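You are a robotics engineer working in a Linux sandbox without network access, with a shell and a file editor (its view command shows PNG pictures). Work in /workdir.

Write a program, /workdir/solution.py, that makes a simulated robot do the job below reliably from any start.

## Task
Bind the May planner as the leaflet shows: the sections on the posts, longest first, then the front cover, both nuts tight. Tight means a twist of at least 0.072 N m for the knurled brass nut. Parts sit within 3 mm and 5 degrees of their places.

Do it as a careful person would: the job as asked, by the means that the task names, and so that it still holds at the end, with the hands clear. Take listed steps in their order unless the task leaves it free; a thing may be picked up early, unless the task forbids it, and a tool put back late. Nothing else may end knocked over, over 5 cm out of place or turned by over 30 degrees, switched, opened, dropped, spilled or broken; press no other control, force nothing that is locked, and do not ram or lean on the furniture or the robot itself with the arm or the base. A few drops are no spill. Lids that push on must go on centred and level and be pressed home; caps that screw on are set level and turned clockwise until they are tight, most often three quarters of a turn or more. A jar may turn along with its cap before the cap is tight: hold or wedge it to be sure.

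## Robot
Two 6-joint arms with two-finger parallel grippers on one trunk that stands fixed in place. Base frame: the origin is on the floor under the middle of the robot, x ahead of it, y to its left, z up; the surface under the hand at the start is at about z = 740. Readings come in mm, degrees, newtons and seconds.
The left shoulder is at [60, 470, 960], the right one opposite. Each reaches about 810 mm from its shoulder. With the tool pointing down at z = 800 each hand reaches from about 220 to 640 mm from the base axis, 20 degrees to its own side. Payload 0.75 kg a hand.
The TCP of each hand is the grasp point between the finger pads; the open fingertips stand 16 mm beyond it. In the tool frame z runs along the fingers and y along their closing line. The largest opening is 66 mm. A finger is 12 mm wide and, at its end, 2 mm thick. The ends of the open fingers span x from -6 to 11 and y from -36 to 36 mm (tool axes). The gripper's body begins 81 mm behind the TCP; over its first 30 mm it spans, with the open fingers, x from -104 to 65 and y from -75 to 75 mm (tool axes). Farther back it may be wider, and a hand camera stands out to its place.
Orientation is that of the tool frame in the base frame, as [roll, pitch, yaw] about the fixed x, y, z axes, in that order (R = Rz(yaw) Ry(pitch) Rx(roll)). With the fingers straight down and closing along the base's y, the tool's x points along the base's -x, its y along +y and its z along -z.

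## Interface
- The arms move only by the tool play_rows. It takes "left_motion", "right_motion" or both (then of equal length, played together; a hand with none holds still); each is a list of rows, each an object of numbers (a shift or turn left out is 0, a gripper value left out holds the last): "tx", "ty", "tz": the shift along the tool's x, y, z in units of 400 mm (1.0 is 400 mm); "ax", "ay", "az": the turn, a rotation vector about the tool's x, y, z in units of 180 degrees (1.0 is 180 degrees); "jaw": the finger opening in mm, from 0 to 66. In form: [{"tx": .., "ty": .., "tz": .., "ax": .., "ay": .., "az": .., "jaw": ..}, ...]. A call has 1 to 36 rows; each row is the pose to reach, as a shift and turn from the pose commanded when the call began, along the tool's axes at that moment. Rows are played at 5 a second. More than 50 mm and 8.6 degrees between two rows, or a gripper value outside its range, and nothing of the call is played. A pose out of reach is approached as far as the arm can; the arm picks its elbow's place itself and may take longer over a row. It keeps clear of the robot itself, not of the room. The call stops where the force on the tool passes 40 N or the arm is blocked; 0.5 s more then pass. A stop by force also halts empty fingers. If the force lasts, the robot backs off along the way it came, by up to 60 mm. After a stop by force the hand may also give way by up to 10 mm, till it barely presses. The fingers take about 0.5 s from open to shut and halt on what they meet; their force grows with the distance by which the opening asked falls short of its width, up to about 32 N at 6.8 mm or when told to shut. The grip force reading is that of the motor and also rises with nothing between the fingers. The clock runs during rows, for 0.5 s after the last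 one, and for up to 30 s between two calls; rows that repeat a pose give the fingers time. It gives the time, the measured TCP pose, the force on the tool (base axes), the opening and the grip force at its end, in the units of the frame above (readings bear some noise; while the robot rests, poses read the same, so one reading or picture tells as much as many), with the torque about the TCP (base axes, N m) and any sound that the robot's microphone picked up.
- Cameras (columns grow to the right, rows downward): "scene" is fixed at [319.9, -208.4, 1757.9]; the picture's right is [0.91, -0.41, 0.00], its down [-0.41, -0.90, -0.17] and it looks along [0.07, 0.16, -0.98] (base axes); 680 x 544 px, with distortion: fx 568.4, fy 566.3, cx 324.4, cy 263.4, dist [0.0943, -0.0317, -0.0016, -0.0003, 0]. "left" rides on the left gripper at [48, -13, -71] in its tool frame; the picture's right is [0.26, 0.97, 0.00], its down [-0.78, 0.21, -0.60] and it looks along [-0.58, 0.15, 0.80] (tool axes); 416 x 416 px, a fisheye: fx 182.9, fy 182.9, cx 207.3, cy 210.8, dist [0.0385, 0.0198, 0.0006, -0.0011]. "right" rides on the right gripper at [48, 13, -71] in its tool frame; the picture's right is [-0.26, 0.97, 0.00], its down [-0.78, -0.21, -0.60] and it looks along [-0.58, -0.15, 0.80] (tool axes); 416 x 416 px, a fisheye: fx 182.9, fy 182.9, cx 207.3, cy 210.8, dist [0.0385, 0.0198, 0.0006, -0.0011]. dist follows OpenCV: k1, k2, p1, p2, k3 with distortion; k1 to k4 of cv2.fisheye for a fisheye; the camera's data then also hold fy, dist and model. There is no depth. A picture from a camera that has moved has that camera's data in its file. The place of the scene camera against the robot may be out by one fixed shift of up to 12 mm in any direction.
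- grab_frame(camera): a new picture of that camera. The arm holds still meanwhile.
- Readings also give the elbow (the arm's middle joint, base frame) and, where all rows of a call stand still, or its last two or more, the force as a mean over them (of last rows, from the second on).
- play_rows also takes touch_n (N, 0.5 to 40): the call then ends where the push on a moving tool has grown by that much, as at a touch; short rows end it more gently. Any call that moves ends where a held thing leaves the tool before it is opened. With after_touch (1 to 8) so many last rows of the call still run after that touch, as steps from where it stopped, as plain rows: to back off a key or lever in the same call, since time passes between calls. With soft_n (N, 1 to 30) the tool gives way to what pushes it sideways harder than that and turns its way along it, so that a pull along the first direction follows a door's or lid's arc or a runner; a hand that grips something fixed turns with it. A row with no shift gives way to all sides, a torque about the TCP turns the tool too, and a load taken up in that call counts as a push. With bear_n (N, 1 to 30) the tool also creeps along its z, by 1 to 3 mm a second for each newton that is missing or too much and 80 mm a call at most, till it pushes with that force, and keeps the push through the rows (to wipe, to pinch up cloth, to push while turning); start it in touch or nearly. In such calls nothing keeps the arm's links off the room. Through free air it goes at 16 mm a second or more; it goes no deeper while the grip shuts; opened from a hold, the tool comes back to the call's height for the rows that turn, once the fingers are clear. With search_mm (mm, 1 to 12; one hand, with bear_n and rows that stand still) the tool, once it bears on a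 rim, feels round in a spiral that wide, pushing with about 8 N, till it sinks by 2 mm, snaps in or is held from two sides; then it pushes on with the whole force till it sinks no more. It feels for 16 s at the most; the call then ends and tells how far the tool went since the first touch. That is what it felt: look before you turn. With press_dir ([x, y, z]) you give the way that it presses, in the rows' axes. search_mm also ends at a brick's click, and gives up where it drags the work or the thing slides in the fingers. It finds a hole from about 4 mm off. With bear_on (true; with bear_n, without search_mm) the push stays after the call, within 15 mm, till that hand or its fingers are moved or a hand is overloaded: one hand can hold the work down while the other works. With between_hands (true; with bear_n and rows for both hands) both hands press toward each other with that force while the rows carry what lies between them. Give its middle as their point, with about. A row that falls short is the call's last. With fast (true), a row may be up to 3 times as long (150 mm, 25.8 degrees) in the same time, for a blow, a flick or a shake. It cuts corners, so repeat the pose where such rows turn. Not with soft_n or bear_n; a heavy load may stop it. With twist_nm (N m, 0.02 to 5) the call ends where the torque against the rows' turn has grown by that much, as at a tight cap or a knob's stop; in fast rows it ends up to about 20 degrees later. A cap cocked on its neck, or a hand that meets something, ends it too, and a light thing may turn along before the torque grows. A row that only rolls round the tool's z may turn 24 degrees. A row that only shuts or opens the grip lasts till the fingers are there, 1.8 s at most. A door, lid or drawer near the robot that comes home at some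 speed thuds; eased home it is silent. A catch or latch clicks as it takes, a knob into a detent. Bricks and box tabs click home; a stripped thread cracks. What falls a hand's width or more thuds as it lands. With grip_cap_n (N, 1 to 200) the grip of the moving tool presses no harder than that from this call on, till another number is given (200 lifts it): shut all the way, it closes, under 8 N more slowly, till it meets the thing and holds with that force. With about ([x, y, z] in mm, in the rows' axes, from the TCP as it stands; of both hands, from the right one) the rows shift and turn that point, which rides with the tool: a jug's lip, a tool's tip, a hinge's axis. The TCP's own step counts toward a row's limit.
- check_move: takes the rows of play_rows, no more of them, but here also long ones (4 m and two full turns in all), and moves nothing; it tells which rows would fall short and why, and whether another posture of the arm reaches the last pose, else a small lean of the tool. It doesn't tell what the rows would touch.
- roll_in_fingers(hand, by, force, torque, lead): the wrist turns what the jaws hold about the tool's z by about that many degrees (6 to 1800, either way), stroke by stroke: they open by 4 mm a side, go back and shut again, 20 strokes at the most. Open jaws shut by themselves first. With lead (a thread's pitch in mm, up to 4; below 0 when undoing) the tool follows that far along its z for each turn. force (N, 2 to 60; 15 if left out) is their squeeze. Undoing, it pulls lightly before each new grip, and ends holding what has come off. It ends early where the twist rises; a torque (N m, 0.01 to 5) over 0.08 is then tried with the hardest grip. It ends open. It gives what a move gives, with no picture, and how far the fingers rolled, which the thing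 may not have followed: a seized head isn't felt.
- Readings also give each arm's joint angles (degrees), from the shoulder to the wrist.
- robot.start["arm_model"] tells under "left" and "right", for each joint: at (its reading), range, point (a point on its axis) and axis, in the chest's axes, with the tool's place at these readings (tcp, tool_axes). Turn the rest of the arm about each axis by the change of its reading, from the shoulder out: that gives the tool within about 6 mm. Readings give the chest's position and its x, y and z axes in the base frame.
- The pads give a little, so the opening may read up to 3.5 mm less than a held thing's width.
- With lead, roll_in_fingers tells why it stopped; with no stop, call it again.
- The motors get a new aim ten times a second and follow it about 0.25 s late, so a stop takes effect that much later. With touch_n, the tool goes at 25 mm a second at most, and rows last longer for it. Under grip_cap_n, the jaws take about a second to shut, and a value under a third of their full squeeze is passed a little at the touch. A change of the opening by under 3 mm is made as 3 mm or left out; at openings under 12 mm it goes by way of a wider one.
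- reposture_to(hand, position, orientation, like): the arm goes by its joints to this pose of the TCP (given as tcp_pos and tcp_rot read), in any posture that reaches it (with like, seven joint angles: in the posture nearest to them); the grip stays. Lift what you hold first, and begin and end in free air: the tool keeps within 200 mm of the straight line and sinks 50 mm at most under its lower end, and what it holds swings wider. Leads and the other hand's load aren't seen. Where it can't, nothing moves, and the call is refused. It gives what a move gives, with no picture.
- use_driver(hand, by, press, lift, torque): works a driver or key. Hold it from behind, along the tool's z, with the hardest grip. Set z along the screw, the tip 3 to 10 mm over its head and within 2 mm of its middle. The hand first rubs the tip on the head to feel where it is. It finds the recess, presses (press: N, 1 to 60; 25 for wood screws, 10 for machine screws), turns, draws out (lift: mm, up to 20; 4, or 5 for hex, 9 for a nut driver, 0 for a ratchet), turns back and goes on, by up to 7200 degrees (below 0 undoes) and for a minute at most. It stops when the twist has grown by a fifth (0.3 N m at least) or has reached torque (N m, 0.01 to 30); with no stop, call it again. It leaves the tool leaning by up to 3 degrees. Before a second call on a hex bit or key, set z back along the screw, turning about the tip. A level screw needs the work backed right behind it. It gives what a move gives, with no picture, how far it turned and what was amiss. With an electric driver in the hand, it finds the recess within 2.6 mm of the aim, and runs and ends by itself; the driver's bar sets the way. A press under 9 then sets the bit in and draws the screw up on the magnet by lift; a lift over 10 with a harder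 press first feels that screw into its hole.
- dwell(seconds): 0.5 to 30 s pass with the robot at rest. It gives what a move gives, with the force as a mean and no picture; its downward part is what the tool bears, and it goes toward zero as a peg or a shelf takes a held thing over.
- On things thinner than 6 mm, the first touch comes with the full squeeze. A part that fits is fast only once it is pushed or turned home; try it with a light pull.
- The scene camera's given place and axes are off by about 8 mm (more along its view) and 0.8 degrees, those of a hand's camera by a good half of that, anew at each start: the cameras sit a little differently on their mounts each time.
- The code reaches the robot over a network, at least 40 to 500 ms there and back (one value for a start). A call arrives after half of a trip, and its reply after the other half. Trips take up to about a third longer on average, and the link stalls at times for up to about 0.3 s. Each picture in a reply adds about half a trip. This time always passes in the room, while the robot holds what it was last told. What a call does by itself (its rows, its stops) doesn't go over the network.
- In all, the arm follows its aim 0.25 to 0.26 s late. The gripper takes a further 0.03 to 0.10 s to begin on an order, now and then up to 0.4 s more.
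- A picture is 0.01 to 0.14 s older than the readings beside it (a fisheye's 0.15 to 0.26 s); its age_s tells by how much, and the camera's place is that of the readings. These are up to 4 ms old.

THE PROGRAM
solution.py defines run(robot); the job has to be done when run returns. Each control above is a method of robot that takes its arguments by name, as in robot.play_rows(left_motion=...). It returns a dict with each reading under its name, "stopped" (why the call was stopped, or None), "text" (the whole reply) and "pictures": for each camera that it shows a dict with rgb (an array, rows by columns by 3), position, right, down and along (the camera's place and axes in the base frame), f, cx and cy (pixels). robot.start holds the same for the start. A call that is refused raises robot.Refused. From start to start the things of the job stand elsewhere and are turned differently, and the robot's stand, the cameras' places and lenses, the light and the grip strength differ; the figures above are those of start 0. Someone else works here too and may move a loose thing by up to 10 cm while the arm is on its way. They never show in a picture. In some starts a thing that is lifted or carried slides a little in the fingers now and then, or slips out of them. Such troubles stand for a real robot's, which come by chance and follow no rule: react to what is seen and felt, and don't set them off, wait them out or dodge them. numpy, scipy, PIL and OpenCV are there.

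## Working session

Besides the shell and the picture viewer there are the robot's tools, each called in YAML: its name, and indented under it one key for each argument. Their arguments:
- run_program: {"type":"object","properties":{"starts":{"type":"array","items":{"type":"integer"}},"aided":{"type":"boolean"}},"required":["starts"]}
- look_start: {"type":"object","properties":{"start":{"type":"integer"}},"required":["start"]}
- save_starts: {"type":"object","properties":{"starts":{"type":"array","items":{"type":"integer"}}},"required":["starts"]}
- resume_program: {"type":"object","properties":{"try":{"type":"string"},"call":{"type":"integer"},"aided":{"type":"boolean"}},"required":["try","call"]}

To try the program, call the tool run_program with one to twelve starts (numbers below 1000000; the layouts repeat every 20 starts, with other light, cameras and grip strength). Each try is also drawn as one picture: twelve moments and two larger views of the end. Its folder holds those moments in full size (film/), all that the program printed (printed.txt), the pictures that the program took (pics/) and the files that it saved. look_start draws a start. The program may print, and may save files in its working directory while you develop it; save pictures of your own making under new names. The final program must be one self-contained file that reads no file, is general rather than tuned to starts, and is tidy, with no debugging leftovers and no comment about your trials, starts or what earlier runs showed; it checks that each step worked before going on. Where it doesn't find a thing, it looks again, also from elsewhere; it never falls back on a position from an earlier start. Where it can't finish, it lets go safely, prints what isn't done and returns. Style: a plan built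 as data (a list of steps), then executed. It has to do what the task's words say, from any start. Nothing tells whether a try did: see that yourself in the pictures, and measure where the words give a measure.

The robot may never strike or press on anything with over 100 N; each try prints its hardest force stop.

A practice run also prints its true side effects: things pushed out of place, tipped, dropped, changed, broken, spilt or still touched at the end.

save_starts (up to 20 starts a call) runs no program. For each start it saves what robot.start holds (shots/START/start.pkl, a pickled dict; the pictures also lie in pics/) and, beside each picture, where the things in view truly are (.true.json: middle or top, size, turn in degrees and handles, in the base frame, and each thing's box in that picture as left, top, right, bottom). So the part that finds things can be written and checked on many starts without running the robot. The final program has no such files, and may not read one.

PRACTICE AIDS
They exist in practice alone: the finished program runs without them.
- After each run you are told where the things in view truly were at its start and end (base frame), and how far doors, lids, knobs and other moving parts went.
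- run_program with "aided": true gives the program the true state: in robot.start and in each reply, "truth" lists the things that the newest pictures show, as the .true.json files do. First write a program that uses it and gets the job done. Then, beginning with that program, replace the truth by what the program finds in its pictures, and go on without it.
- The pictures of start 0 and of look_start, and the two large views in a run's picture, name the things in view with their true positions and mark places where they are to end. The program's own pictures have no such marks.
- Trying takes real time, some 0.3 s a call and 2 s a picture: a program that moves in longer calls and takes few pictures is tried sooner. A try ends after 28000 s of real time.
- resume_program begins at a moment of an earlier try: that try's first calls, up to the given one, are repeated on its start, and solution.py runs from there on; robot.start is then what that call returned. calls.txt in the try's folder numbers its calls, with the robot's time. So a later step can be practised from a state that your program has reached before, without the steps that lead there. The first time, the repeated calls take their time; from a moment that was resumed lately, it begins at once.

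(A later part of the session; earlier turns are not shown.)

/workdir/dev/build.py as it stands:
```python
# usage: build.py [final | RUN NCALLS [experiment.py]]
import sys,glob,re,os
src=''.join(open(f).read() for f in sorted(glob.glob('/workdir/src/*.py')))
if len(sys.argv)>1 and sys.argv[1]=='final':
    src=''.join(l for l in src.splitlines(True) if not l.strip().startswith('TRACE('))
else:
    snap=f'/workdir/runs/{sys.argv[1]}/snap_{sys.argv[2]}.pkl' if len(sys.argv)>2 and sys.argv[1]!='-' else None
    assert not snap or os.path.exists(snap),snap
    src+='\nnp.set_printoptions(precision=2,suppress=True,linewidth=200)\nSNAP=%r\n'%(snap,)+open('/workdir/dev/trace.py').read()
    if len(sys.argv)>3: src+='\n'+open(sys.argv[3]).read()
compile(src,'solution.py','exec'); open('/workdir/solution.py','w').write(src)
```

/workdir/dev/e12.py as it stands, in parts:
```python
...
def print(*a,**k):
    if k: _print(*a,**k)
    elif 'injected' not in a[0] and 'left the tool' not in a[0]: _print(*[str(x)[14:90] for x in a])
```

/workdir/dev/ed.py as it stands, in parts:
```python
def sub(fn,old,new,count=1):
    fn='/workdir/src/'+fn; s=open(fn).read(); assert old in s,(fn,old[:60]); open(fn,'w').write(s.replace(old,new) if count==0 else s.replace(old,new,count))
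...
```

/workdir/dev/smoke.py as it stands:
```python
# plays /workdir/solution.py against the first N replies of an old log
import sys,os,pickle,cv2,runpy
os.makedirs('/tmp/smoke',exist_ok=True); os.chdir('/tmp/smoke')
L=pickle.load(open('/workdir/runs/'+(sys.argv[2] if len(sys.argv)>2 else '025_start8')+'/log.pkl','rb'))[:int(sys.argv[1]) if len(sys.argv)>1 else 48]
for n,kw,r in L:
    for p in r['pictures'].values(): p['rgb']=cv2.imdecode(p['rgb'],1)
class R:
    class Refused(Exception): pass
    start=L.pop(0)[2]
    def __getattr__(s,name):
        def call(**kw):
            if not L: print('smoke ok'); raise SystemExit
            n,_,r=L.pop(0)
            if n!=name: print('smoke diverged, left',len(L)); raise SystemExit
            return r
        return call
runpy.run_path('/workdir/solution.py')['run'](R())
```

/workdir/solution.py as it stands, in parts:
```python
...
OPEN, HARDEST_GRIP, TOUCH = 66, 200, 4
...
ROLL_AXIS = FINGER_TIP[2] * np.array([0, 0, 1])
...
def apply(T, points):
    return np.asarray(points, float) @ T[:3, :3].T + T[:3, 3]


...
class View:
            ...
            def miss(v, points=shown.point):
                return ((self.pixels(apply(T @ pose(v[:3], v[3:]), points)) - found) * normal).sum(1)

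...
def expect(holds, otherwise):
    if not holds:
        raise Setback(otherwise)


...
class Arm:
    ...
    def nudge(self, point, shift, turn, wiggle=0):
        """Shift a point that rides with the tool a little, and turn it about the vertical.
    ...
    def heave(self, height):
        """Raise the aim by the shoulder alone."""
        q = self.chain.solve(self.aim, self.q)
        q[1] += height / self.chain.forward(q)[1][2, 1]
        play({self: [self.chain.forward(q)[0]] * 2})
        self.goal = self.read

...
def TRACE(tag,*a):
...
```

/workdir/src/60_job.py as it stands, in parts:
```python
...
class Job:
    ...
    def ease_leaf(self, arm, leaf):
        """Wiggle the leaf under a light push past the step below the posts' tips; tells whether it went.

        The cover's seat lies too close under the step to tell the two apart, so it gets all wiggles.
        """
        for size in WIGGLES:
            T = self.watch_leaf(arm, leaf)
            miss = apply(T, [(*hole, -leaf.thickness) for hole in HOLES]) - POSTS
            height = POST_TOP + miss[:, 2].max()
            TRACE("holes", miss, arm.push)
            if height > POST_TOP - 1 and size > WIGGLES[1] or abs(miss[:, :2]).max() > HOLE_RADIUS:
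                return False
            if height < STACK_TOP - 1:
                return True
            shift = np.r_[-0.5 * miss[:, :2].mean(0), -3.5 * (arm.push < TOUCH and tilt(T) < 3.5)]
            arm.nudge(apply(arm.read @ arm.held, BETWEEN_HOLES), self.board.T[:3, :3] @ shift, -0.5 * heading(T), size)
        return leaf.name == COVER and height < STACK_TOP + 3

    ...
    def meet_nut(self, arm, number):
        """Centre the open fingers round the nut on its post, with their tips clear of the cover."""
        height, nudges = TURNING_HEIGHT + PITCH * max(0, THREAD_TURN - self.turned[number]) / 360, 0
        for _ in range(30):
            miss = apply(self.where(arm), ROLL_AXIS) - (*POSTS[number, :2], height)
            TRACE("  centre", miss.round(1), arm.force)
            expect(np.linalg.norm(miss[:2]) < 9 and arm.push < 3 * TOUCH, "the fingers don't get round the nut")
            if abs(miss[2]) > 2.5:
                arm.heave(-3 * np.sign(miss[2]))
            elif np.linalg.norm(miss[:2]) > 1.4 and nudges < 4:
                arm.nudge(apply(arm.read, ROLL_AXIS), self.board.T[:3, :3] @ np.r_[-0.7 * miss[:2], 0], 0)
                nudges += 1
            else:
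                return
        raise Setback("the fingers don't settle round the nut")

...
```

```bash
cd /workdir && for r in runs/034_*; do grep -n -B7 "SETBACK the fingers don't get round" $r/dbg.txt | cut -c1-170 | sed "s|^|$(basename $r | cut -c10-) |"; done | head -70
```

```text
113 453-[476/93]   low [ 0.4 -0.4  6.6] yaw 0.12 push 6.1 lag 3.1
113 454-[476/93] set 1.4180152090998206 0
113 455-[476/93] stroke 0 15.1 0.02728211909304493 [-2.5  1.   6.8] [73.48 85.72 51.7 ] [-0.03 -0.21]
113 456-[479/93]   centre [ 6.8 -1.  -3.6] [-0.9  1.4  0. ]
113 457-[480/93]   centre [ 7.9 -1.4 -3. ] [ 0.7  0.2 -0.5]
113 458-[481/93]   centre [ 7.7 -1.1 -2.7] [-0.1  0.7 -1.5]
113 459-[482/93]   centre [ 8.9 -2.6  0.1] [ 1.8 -2.1 -0.7]
113 460:[482/93] SETBACK the fingers don't get round the nut
114 568-[684/102]   centre [ 2.2 -1.3  2.9] [0.5 0.  1.2]
114 569-[685/102]   centre [ 0.5 -0.3 -0.3] [-1.5  1.3  0.6]
114 570-[688/102] stroke 1820 14.3 0.008494862234228935 [ 1.2 -2.1  6.4] [70.55 13.02 49.18] [-1.38 -0.39]
114 571-[691/102]   centre [-2.   0.  -2.4] [-1.8  1.8  0.3]
114 572-[692/102]   centre [-0.8  0.7 -2.3] [-2.8  2.4 -0.4]
114 573-[695/102] stroke 2080 14.3 0.18587555297540184 [ 0.7 -1.   8.1] [70.61 12.83 48.08] [-1.18 -0.36]
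114 574-[698/102]   centre [-4.1 -8.3 -2.5] [ 2.9 -4.6  2.5]
114 575:[698/102] SETBACK the fingers don't get round the nut
118 544-[634/109] stroke 0 15.2 -0.015474643733934819 [-2.9  2.8  6.9] [74.25 12.35 51.38] [-0.07 -0.09]
118 545-[637/109]   centre [ 6.8 -1.3 -4. ] [-0.8  2.2 -0.2]
118 546-[638/109]   centre [ 7.3 -1.6 -3.7] [-1.   0.8 -1.1]
118 547-[639/109]   centre [ 7.4 -2.1 -3.5] [ 1.5 -0.9 -0.8]
118 548-[640/109]   centre [ 7.4 -1.4 -3.2] [-1.6  0.2 -1.2]
118 549-[641/109]   centre [ 7.4 -1.6 -2.9] [ 1.1 -0.9 -2.2]
118 550-[642/109]   centre [ 9.3 -3.2  2. ] [ 3.  -3.6 -1.9]
118 551:[642/109] SETBACK the fingers don't get round the nut
120 433-[454/92]   low [-0.6  0.1  6. ] yaw 0.03 push 4.6 lag 1.6
120 434-[455/92]   low [ 1.4 -0.5  6.1] yaw -0.06 push 6.9 lag 2.9
120 435-[455/92] set 1.910078630454315 0
120 436-[455/92] stroke 0 15.2 0.005184227800089917 [-1.4  1.9  7.4] [75.32 85.5  51.17] [ 0.77 -0.15]
120 437-[458/92]   centre [ 7.5 -1.6 -5. ] [-0.5  0.6 -1. ]
120 438-[459/92]   centre [ 7.5 -1.6 -2.9] [-1.5  0.9 -0.3]
120 439-[460/92]   centre [ 8.4 -4.1 -3.2] [ 1.4 -1.7 -1. ]
120 440:[460/92] SETBACK the fingers don't get round the nut
120 --
120 528-[615/105]   low [-0.1 -0.2  7.7] yaw -0.13 push 0.2 lag 0.0
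120 529-[616/105]   low [-0.  -0.2  6.6] yaw -0.13 push 0.0 lag 0.4
120 530-[617/105]   low [ 0.1 -0.2  6.5] yaw -0.13 push 3.7 lag 1.7
120 531-[618/105]   low [ 0.5 -0.3  6.5] yaw -0.12 push 5.4 lag 2.9
120 532-[618/105] set 1.5473770106104894 0
120 533-[618/105] stroke 0 15.2 -0.04706599040644942 [-1.5  1.7  5.6] [74.69 11.63 51.43] [0.6  0.48]
120 534-[621/105]   centre [ 8.5 -3.2 -1.7] [ 0.3 -0.6  0.2]
120 535:[621/105] SETBACK the fingers don't get round the nut
```

```bash
cd /workdir && python dev/nutstat.py 034 | grep -v "seat " | cut -c1-170
```

```text
start112 0 x 5 -1 -1 -1 -1 -0 -0 -0 0 |y| 0.9 z 50-55  set 2.2 tight@2219 tw 0.143 dj 0.1
start112 1 x 5 0 1 -0 -1 -0 1 -1 1 2 |y| 1.1 z 46-58  set 2.3 tight@2374 tw 0.145 dj 0.1
start113 0 x 5 -1 1 -0 -0 0 -0 0 1 |y| 0.7 z 49-56  set 1.4 ! the fingers don't get round t tight@2223 tw 0.138 dj 0.3
start113 1 x 7 -1 1 -1 -1 -1 -0 -0 -0 |y| 0.6 z 49-57  set 1.3 tight@2237 tw 0.138 dj 0.3
start114 0 x 6 -1 -1 -1 -0 -0 -2 -1 -0 |y| 0.4 z 49-58  set 2.1 tight@2226 tw 0.147 dj 0.0
start114 1 x 6 -1 -0 -0 -0 -1 1 3 3 |y| 1.0 z 48-56  set 1.4 ! the fingers don't get round t tight@2149 tw 0.133 dj 0.0
start115 0 x 1 -1 1 0 -0 -0 0 -0 -0 |y| 0.7 z 52-54  set 1.6 tight@2163 tw 0.143 dj 0.3
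start115 1 x 4 0 -0 -1 1 0 1 -0 -1 |y| 0.9 z 50-58  set 1.2 tight@2191 tw 0.133 dj 0.2
start116 0 x 4 -1 -0 -0 -1 -1 -0 -0 0 |y| 0.9 z 51-57  set 1.6 tight@2184 tw 0.133 dj 0.0
start116 1 x 4 -1 1 -1 0 0 0 -0 -0 |y| 1.0 z 51-57  set 0.9 tight@2142 tw 0.160 dj 0.0
start117 0 x 7 -1 -0 -1 -0 1 1 -0 -0 |y| 1.0 z 49-56  set 2.0 tight@2226 tw 0.130 dj 0.2
start117 1 x 3 0 -0 -1 -0 0 1 -0 -1 |y| 0.8 z 50-56  set 1.8 ! stopped in row 3 (left hand): tight@2335 tw 0.182 dj 0.4
start118 0 x 5 -0 0 1 -0 -1 -1 -1 -0 |y| 0.6 z 50-56  set 1.8 tight@2167 tw 0.138 dj 0.0
start118 1 x 6 -0 0 -0 -0 -1 1 1 0 |y| 0.9 z 47-55  set 1.7 ! the fingers don't get round t tight@2230 tw 0.100 dj 0.6
start119 0 x 5 -1 0 0 -1 -1 -1 -0 -0 |y| 0.7 z 50-56  set 2.3 tight@2153 tw 0.135 dj 0.0
start119 1 x 6 -1 -0 0 -0 1 -1 -0 0 |y| 0.6 z 50-57  set 2.0 tight@2198 tw 0.150 dj 0.4
start120 0 x 7 -1 -1 0 -0 -0 -1 -1 0 |y| 1.0 z 50-55  set 1.9 ! the fingers don't get round t tight@2139 tw 0.140 dj 0.2
start120 1 x 7 -0 0 0 1 -0 1 -1 0 |y| 0.6 z 53-54  set 1.5 ! the fingers don't get round t ! stopped in row 3 (left hand): tight@2121 tw 0.092 dj 0.7
start121 0 x 5 0 -0 0 -0 -0 -1 -1 -0 |y| 0.4 z 52-57  set 2.2 tight@2198 tw 0.140 dj 0.3
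start121 1 x 7 -0 -1 -1 -0 0 -1 0 1 |y| 0.3 z 50-57  set 1.4 tight@2191 tw 0.152 dj 0.0
start122 0 x 4 -0 0 -0 -1 -0 0 -0 -1 |y| 0.5 z 48-57  set 1.7 tight@2170 tw 0.105 dj 0.8
start122 1 x 6 -0 1 0 1 0 -0 -1 -1 |y| 0.2 z 50-56  set 1.9 tight@2181 tw 0.100 dj 0.7
start123 0 x 3 -1 -0 0 1 -0 -0 -1 -0 |y| 0.7 z 51-53  set 1.6 tight@2202 tw 0.135 dj 0.1
start123 1 x 1 -1 1 -1 -0 0 -1 1 -1 |y| 0.5 z 49-55  set 2.0 tight@2195 tw 0.135 dj 0.0
```

```bash
cd /workdir && for r in runs/034_start117 runs/034_start120; do grep -n -B5 -A1 "SETBACK stopped" $r/dbg.txt | cut -c1-260; done; cat dev/calls.py
```

```text
555-[686/94]   centre [ 1.3 -0.8  1. ] [ 4.  -3.7 -1.7]
556-[687/94]   centre [0.2 0.8 1.2] [ 1.6 -1.2 -0.7]
557-[690/94] stroke 2080 14.3 0.08016701884644291 [-0.1 -1.   0.2] [67.41 12.83 52.64] [-1.06 -0.58]
558-[693/94]   centre [-0.5  0.   3.7] [ 0.2 -0.4  0.1]
559-[694/94]   centre [ 0.5 -0.6  2.1] [ 3.7 -2.5 -0.3]
560:[755/94] SETBACK stopped in row 3 (left hand): the held thing left the tool; the commanded pose is now the measured one
561-[765/96] track left 140/159 0.13 at [ -1. 376. 175.] inn [ 1.7 -5.5 -0.7  0.   0.1  0.4] sig [0.5 0.3 0.2]
577-[695/110]   centre [-1.   0.1  1.7] [ 0.1  1.2 -0.3]
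578-[698/110] stroke 1820 14.2 0.027501987650677944 [0.  0.6 2.6] [66.67 12.14 53.07] [0.09 0.38]
579-[701/110]   centre [-0.9 -0.6  2. ] [ 2.  -1.3 -0.4]
580-[704/110] stroke 2080 14.2 0.048060077659205655 [ 2.7 -1.8  6.7] [68.5  12.44 52.87] [0.2  0.31]
581-[707/110]   centre [0.3 0.  0.6] [ 2.2 -1.5  0.4]
582:[753/110] SETBACK stopped in row 3 (left hand): the held thing left the tool; the commanded pose is now the measured one
583-[763/112] track left 137/156 0.18 at [  0. 371. 180.] inn [-7.5 -4.9  1.1  0.  -0.1  0.4] sig [0.5 0.3 0.3]
import pickle,sys,numpy as np
np.set_printoptions(precision=2,suppress=True,linewidth=200)
L=pickle.load(open(f'/workdir/runs/{sys.argv[1]}/log.pkl','rb')); a,b=int(sys.argv[2]),int(sys.argv[3]); side=sys.argv[4] if len(sys.argv)>4 else 'left'
for i in range(a,min(b+1,len(L))):
    n,kw,r=L[i]
    m=kw.get(side+'_motion')
    s=''
    if m:
        l=m[-1]; s=f"n{len(m)} t{np.array([l['tx'],l['ty'],l['tz']])*400} a{np.array([l['ax'],l['ay'],l['az']])*180} jaw{l.get('jaw','')}"
    o={k:v for k,v in kw.items() if not k.endswith('motion')}
    if side+'_tcp_pos' in r: print(i,n[:4],s,o if n=='play_rows' and o else '','->',r[side+'_tcp_pos'],r[side+'_tcp_rot'],'F',r[side+'_force'],'T',r[side+'_wrist_torque'][2],'w',r[side+'_gripper_width'],(r['stopped'] or '')[:90])
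    else: print(i,n)
```

```bash
cd /workdir && python - <<'E'
import pickle,numpy as np
for run,a,b in (('034_start117',694,756),('034_start120',707,754)):
    L=pickle.load(open(f'runs/{run}/log.pkl','rb'))
    print(run)
    print(' '.join(f"{L[i][2]['left_wrist_torque'][2]:.2f}/{L[i][2]['left_gripper_width']}/{L[i][2]['left_tcp_pos'][2]:.0f}" for i in range(a,b) if 'left_tcp_pos' in L[i][2]))
E
```

```text
034_start117
-0.05/30.2/816 0.06/30.2/818 0.05/30.2/818 0.06/30.2/818 0.00/30.2/815 0.03/30.2/816 0.04/30.2/816 -0.03/30.2/818 0.04/14.7/818 0.01/14.7/818 0.07/14.7/818 0.07/14.7/818 0.04/14.7/818 0.04/14.7/818 0.03/14.7/818 0.05/14.7/818 0.06/14.7/818 0.06/14.7/818 0.01/14.7/818 0.04/14.7/818 0.05/14.7/818 0.04/14.7/818 0.07/14.7/818 0.06/14.7/818 0.04/14.7/818 0.02/14.7/818 0.08/14.7/818 0.07/14.7/818 0.01/14.7/818 0.06/14.7/818 0.04/14.7/818 0.10/14.7/818 0.10/14.7/818 0.07/14.7/818 0.06/14.7/818 0.12/14.7/818 0.08/14.7/818 0.07/14.7/818 0.04/14.5/818 0.06/14.7/818 0.04/14.5/818 0.09/14.3/818 0.02/14.1/818 0.08/13.9/818 0.07/13.9/818 0.14/13.9/818 0.11/13.9/818 0.09/13.9/818 0.13/13.9/818 0.17/13.9/818 0.14/13.9/818 0.15/14.1/818 0.13/14.3/818 0.12/14.3/818 0.14/14.3/817 -0.02/13.7/817 0.03/13.4/817 0.05/13.0/818 0.08/12.8/818 0.08/12.6/817 0.08/12.6/817 0.04/0.0/816
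034_start120
-0.03/30.2/815 0.03/30.2/815 0.03/30.2/815 0.01/30.2/815 0.00/30.2/815 0.03/30.2/815 0.04/30.2/815 0.03/30.2/815 0.04/15.1/816 0.01/15.1/815 0.03/15.1/815 0.02/15.1/815 0.02/15.1/815 0.07/15.1/815 0.02/15.1/815 0.05/15.1/815 0.04/15.1/815 0.06/15.1/815 0.04/15.1/815 0.04/15.1/815 0.02/15.1/815 0.02/15.1/815 0.03/15.1/815 0.06/15.1/815 0.08/15.1/815 0.04/15.1/815 0.08/15.1/815 0.09/15.1/815 0.09/15.1/815 0.02/15.0/815 -0.03/14.6/815 0.00/14.4/814 0.01/14.2/814 0.01/14.2/814 0.01/14.2/814 0.11/14.2/814 0.07/14.2/814 0.13/14.2/814 0.10/14.2/814 0.18/14.3/814 0.15/14.4/813 0.06/14.5/813 0.12/14.6/813 0.13/14.6/813 0.02/11.0/812 0.04/9.7/812 0.02/0.0/813
```

```bash
cd /workdir && python - <<'E'
import sys; sys.path.insert(0,'dev')
from ed import *
sub('60_job.py','''            expect(np.linalg.norm(miss[:2]) < 9 and arm.push < 3 * TOUCH, "the fingers don't get round the nut")
            if abs(miss[2]) > 2.5:
                arm.heave(-3 * np.sign(miss[2]))
            elif np.linalg.norm(miss[:2]) > 1.4 and nudges < 4:
                arm.nudge(apply(arm.read, ROLL_AXIS), self.board.T[:3, :3] @ np.r_[-0.7 * miss[:2], 0], 0)
                nudges += 1
            else:
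                return
''','''            aside, level = np.linalg.norm(miss[:2]), abs(miss[2]) < 2.5
            expect(aside < 11 and arm.push < 3 * TOUCH, "the fingers don't get round the nut")
            if aside > (1.4 if level else 4.5) and nudges < 5:
                arm.nudge(apply(arm.read, ROLL_AXIS), self.board.T[:3, :3] @ np.r_[-0.7 * miss[:2], 0], 0)
                nudges += 1
            elif not level:
                arm.heave(-3 * np.sign(miss[2]))
            else:
                return
''')
sub('60_job.py','''                return True
        TRACE("loose"''','''                print(f"The nut is tight: it takes a twist of {twist:.3f} N m.")
                return True
        TRACE("loose"''')
E
python dev/build.py final && python dev/smoke.py 50 2>&1 | tail -5; grep -n "TRACE\|traceback\|open(\|pickle\|import " solution.py; python -m pyflakes solution.py 2>&1 | head; wc -l solution.py; awk 'length>120' solution.py | wc -l
```

```text
smoke ok
1:import cv2
2:import numpy as np
3:from scipy.spatial import ConvexHull
4:from scipy.spatial.transform import Rotation
python3.13: No module named pyflakes
1674 solution.py
0
```

```bash
cd /workdir && cat src/10_geom.py src/20_view.py | grep -v "TRACE("
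```

```text
# ---------------------------------------------------------------- geometry

X, Y, Z = np.eye(3)


def unit(v):
    return v / np.maximum(np.linalg.norm(v, axis=-1, keepdims=True), 1e-12)


def pose(shift=(0, 0, 0), turn=(0, 0, 0)):
    """A 4 x 4 pose from a shift and a rotation vector in degrees."""
    T = np.eye(4)
    T[:3, :3] = Rotation.from_rotvec(np.asarray(turn, float), degrees=True).as_matrix()
    T[:3, 3] = shift
    return T


def frame(origin, x, y, z):
    """The pose nearest to the given origin and axes."""
    u, _, vt = np.linalg.svd(np.column_stack([x, y, z]))
    T = pose(origin)
    T[:3, :3] = u @ vt
    return T


def inv(T):
    I = np.eye(4)
    I[:3, :3] = T[:3, :3].T
    I[:3, 3] = -T[:3, :3].T @ T[:3, 3]
    return I


def apply(T, points):
    return np.asarray(points, float) @ T[:3, :3].T + T[:3, 3]


def raised(T, height):
    return pose(height * Z) @ T


def turn_of(T):
    return Rotation.from_matrix(T[:3, :3]).as_rotvec(degrees=True)


def six(T):
    """Shift and rotation vector of a pose as one vector."""
    return np.r_[T[:3, 3], turn_of(T)]


def between(A, B, share):
    T = A @ pose(turn=share * turn_of(inv(A) @ B))
    T[:3, 3] = A[:3, 3] + share * (B[:3, 3] - A[:3, 3])
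    return T


def heading(T):
    return np.degrees(np.arctan2(T[1, 0] - T[0, 1], T[0, 0] + T[1, 1]))


def tilt(T):
    return np.degrees(np.arccos(np.clip(abs(T[2, 2]), 0, 1)))


def wrap(angle, period=360.0):
    return (angle + period / 2) % period - period / 2


def spread(*sigmas):
    """A covariance from standard deviations."""
    return np.diag(np.square(np.array(sigmas, float)))


def lattice(*spans):
    """All shifts on a grid; each span is (half width, step) along one axis."""
    return np.stack(np.meshgrid(*[np.arange(-half, half + 0.01, step) for half, step in spans]), -1).reshape(-1, 3)


# ---------------------------------------------------------------- pictures

def greenness(rgb):
    return (rgb[..., 1] - rgb[..., 0]) / (rgb[..., 1] + rgb[..., 0] + 10)


def yellowness(rgb):
    return (rgb[..., 0] + rgb[..., 1] - 2 * rgb[..., 2]) / (rgb.sum(-1) + 30)


def hue(rgb):
    red, green, blue = rgb
    return np.degrees(np.arctan2(np.sqrt(3) * (green - blue), 2 * red - green - blue))


def disc(size):
    return cv2.getStructuringElement(cv2.MORPH_ELLIPSE, (size, size))


class Edges:
    """Sample points on a body's outline.

    Each has its place, the way along the edge, the way toward the brighter side and the
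    height of the wall that drops from it (0 where only the outline can be seen). The channel
    tells what brighter means: lighter, whiter, or more like wood or brass, which shadows don't mimic.
    """

    def __init__(self, point=(), along=(), bright=(), wall=(), channel="light"):
        self.point, self.along, self.bright = (np.reshape(a, (-1, 3)) for a in (point, along, bright))
        self.wall, self.channel = np.asarray(wall, float), channel

    @staticmethod
    def line(a, b, bright, wall=0.0, step=3.0):
        a, b = np.asarray(a, float), np.asarray(b, float)
        n = max(2, int(np.linalg.norm(b - a) / step))
        point = a + ((np.arange(n) + 0.5) / n)[:, None] * (b - a)
        return Edges(point, np.tile(unit(b - a), (n, 1)), np.tile(bright, (n, 1)), np.full(n, wall))

    @staticmethod
    def rectangle(x0, x1, y0, y1, z=0.0, wall=0.0, step=3.0, sign=1):
        m = 1.5
        return (Edges.line((x0, y0 + m, z), (x0, y1 - m, z), sign * X, wall, step)
                + Edges.line((x1, y0 + m, z), (x1, y1 - m, z), -sign * X, wall, step)
                + Edges.line((x0 + m, y0, z), (x1 - m, y0, z), sign * Y, wall, step)
                + Edges.line((x0 + m, y1, z), (x1 - m, y1, z), -sign * Y, wall, step))

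    @staticmethod
    def circle(centre, radius, sign, wall=0.0, count=12):
        angle = (np.arange(count) + 0.5) * 2 * np.pi / count
        out = np.column_stack([np.cos(angle), np.sin(angle), 0 * angle])
        return Edges(centre + radius * out, np.cross(Z, out), -sign * out, np.full(count, wall))

    def __add__(self, other):
        return Edges(*(np.concatenate([getattr(self, k), getattr(other, k)])
                       for k in ("point", "along", "bright", "wall")), self.channel)

    def __getitem__(self, pick):
        return Edges(self.point[pick], self.along[pick], self.bright[pick], self.wall[pick], self.channel)

    def __len__(self):
        return len(self.wall)

    def moved(self, T):
        R = T[:3, :3].T
        return Edges(apply(T, self.point), self.along @ R, self.bright @ R, self.wall, self.channel)


class Box:
    """A solid that hides what lies behind it."""

    def __init__(self, low, high, T=None):
        self.low, self.high = np.asarray(low, float), np.asarray(high, float)
        self.T = np.eye(4) if T is None else T

    def moved(self, T):
        return Box(self.low, self.high, T @ self.T)

    def hides(self, eye, points, margin):
        I = inv(self.T)
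        eye = apply(I, eye)
        ray = apply(I, points) - eye
        ray[abs(ray) < 1e-9] = 1e-9
        grow = np.array([margin, margin, 0])
        a, b = (self.low - grow - eye) / ray, (self.high + grow - eye) / ray
        enter, leave = np.minimum(a, b).max(-1), np.maximum(a, b).min(-1)
        return (enter < leave) & (leave > 0) & ((1 - enter) * np.linalg.norm(ray, axis=-1) > 0.5)


class Fit:
    """A body's pose in the camera's frame, with the evidence for it."""

    def __init__(self, T, cov, used, seen, rms):
        self.T, self.cov, self.used, self.rms = T, cov, used, rms
        self.share = used / max(seen, 1)


class View:
    """One picture of a hand's fisheye camera."""

    def __init__(self, picture):
        self.rgb = np.asarray(picture["rgb"], np.float32)
        self.focal = np.array([picture["f"], picture["fy"]], float)
        self.centre = np.array([picture["cx"], picture["cy"]], float)
        self.dist = np.asarray(picture["dist"], float)
        self.read = frame(picture["position"], picture["right"], picture["down"], picture["along"])
        smooth = cv2.GaussianBlur(self.rgb, (0, 0), 0.6)
        self.channels = {"light": smooth.max(2), "grey": smooth.mean(2), "white": smooth.min(2),
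                         "brass": smooth @ np.float32((1, 1, -2)) + 20, "wood": smooth @ np.float32((1, 0, -0.9)) + 40}
        height, width = self.rgb.shape[:2]
        v, u = np.mgrid[:height, :width]
        self.lens = ((np.hypot(u - self.centre[0], v - self.centre[1]) < LENS_CIRCLE * width)
                     & (np.minimum(u, width - 1 - u) > 2) & (np.minimum(v, height - 1 - v) > 2))
        self.free = self.lens.copy()

    def bend(self, theta):
        k, t2 = self.dist, theta * theta
        return theta * (1 + t2 * (k[0] + t2 * (k[1] + t2 * (k[2] + t2 * k[3]))))

    def pixels(self, points):
        r = np.hypot(points[..., 0], points[..., 1])
        scale = self.bend(np.minimum(np.arctan2(r, points[..., 2]), 2.0)) / np.maximum(r, 1e-9)
        return self.centre + self.focal * points[..., :2] * scale[..., None]

    @staticmethod
    def sample(image, uv):
        grid = np.asarray(uv, np.float32).reshape(-1, 2)
        count = len(grid)
        grid = np.concatenate([grid, np.zeros((256 - count % 256, 2), np.float32)]).reshape(-1, 256, 2)
        if image.dtype == bool:
            out = cv2.remap(image.astype(np.uint8), grid, None, cv2.INTER_NEAREST) > 0
        else:
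            out = cv2.remap(image, grid, None, cv2.INTER_CUBIC)
        return out.reshape((-1,) + image.shape[2:])[:count].reshape(np.shape(uv)[:-1] + image.shape[2:])

    def visible(self, points, solids=(), margin=1.5):
        """Which points (camera frame) are in the picture and hidden by no finger or solid."""
        seen = self.sample(self.free, self.pixels(points))
        for solid in solids:
            seen &= ~solid.hides(np.zeros(3), points, margin)
        return seen

    def top_down(self, T, low, high, z, step=1.0):
        """The picture laid on the plane z of a body; rows run along its x, columns along its y."""
        x, y = np.meshgrid(np.arange(low[0], high[0], step), np.arange(low[1], high[1], step), indexing="ij")
        points = np.stack([x, y, np.full_like(x, z)], -1)
        uv = self.pixels(apply(T, points))
        return points, np.maximum(self.sample(self.rgb, uv), 0), self.sample(self.free, uv)

    def across(self, edges):
        """The samples' pixels and the direction from there to the brighter side."""
        uv = self.pixels(edges.point)
        normal = unit(self.pixels(edges.point + 0.1 * edges.along) - uv)[:, ::-1] * [-1, 1]
        return uv, normal * np.sign(((self.pixels(edges.point + 0.1 * edges.bright) - uv) * normal).sum(1))[:, None]

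    def find_edges(self, edges, reach):
        """For each sample (camera frame), the nearest strong edge across it in the picture."""
        uv, normal = self.across(edges)
        tangent = normal[:, ::-1] * [-1, 1]
        offset = np.arange(-reach - 1.5, reach + 1.6, 0.25)
        grid = uv[:, None] + offset[None, :, None] * normal[:, None]
        image = self.channels[edges.channel]
        profile = sum(self.sample(image, grid + s * tangent[:, None]) for s in (-1, 0, 1)) / 3
        rise = profile[:, 8:] - profile[:, :-8]
        level = (profile[:, 8:] + profile[:, :-8]) / 2
        offset = offset[4:-4]
        peak = (rise[:, 1:-1] >= rise[:, :-2]) & (rise[:, 1:-1] > rise[:, 2:])
        peak &= rise[:, 1:-1] > 9 + 0.07 * level[:, 1:-1]
        if reach > 4:
            peak &= self.sample(self.free, grid[:, 5:-5])
        score = peak * np.sqrt(abs(rise[:, 1:-1])) * np.exp(-0.5 * (offset[1:-1] / reach) ** 2)
        k, i = np.arange(len(uv)), score.argmax(1) + 1
        before, top, after = rise[k, i - 1], rise[k, i], rise[k, i + 1]
        shift = offset[i] + 0.125 * (before - after) / np.minimum(before - 2 * top + after, -1e-6)
        return uv + np.clip(shift, -reach, reach)[:, None] * normal, normal, score.max(1) > 0

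    def fit(self, T, edges, doubt, reaches=(8, 5, 3, 2), solids=(), pivot=(0, 0, 0), noise=EDGE_NOISE):
        """Lay a body's edges on the picture.

        T is the guess of its pose in the camera's frame and doubt the covariance of that guess
        (mm, degrees; along the body's axes, about the pivot).
        """
        T = T @ pose(pivot)
        edges = edges.moved(pose(-np.asarray(pivot, float)))
        prior = np.linalg.inv(doubt)
        x, cov, used, seen, rms = np.zeros(6), doubt, 0, 0, np.inf
        for reach in reaches:
            now = T @ pose(x[:3], x[3:])
            shown = edges[self.visible(apply(now, edges.point), solids)]
            if len(shown) < 6:
                used = 0
                break
            eye = inv(now)[:3, 3]
            wall = shown.wall * (((eye - shown.point) * shown.bright).sum(1) < 0)
            shown.point = shown.point - 0.5 * wall[:, None] * Z
            found, normal, hit = self.find_edges(shown.moved(now), reach)

            def miss(v, points=shown.point):
                return ((self.pixels(apply(T @ pose(v[:3], v[3:]), points)) - found) * normal).sum(1)

            blur = np.hypot(noise, 1.5 * (miss(x, shown.point + 0.5 * wall[:, None] * Z) - miss(x)))
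            for _ in range(4):
                r = miss(x)
                J = np.column_stack([(miss(x + 0.01 * e) - r) / 0.01 for e in np.eye(6)])
                width = np.hypot(blur, 0.12 * reach if reach > 2 else 0)
                w = hit / width ** 2 / (1 + (r / (1.5 * width)) ** 2) ** (1 if reach > 3 else 2)
                H = J.T @ (J * w[:, None]) + prior
                x = x - np.linalg.solve(H, J.T @ (w * r) + prior @ x)
            r, sharp = miss(x), blur < 1.0
            good = hit & sharp & (abs(r) < 2.5 * blur)
            cov, used, seen = np.linalg.inv(H), int(good.sum()), int(sharp.sum())
            rms = float(np.sqrt(np.mean(r[good] ** 2))) if used else np.inf
        return Fit(T @ pose(x[:3], x[3:]) @ pose(-np.asarray(pivot, float)), cov, used, seen, rms)

    def fit_wide(self, T, edges, doubt, solids=(), pivot=(0, 0, 0), tries=60):
        """Like fit, for a rough guess: first the best of many poses around it is picked."""
        random = np.random.default_rng(0)
        pivot = np.asarray(pivot, float)
        thin = edges[::max(1, len(edges) // 250)]
        ranked = []
        for v in np.vstack([np.zeros(6), 0.8 * random.multivariate_normal(np.zeros(6), doubt, tries)]):
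            guess = T @ pose(pivot) @ pose(v[:3], v[3:]) @ pose(-pivot)
            shown = thin.moved(guess)
            shown = shown[self.visible(shown.point, solids)]
            if len(shown) > 6:
                ranked.append((self.find_edges(shown, 5)[2].sum() - 0.3 * len(shown), guess))
        ranked.sort(key=lambda entry: -entry[0])
        fits = [self.fit(guess, edges, doubt, (14, 9, 6, 4, 3, 2, 2), solids, pivot)
                for guess in [T] + [guess for _, guess in ranked[:4]]]
        return max(fits, key=lambda f: f.used * f.share)

    def best_shift(self, T, edges, shifts):
        """T, moved by that one of the shifts (body axes) at which the edges show most contrast."""
        uv = self.pixels(apply(T, edges.point + shifts[:, None]))
        across = 2 * self.across(edges.moved(T))[1]
        image = self.channels[edges.channel]
        bright, dark = self.sample(image, uv + across), self.sample(image, uv - across)
        contrast = np.clip((bright - dark) / (np.maximum(bright + dark, 0) + 20), -0.2, 0.4)
        return T @ pose(shifts[(contrast * self.sample(self.free, uv)).sum(1).argmax()])

    def mask_hand(self, tool, jaw):
        """Mark what the fingers and the gripper's body hide; tool is its pose in the camera's frame."""
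        hidden = np.zeros(self.lens.shape, np.uint8)
        solids = [np.array(part) * (1, side, 1) + (0, side * jaw / 2, 0)
                  for side in (-1, 1) for part in FINGER_SOLIDS] + [np.array(PALM_SOLID)]
        share = np.linspace(0, 1, 12)[:, None]
        for corners in solids:
            for face in ConvexHull(corners).simplices:
                a, b, c = corners[face]
                rim = np.vstack([a + share * (b - a), b + share * (c - b), c + share * (a - c)])
                cv2.fillPoly(hidden, [np.round(self.pixels(apply(tool, rim))).astype(np.int32)], 1)
        self.free = self.lens & (cv2.dilate(hidden, np.ones((3, 3)), iterations=3) == 0)
```

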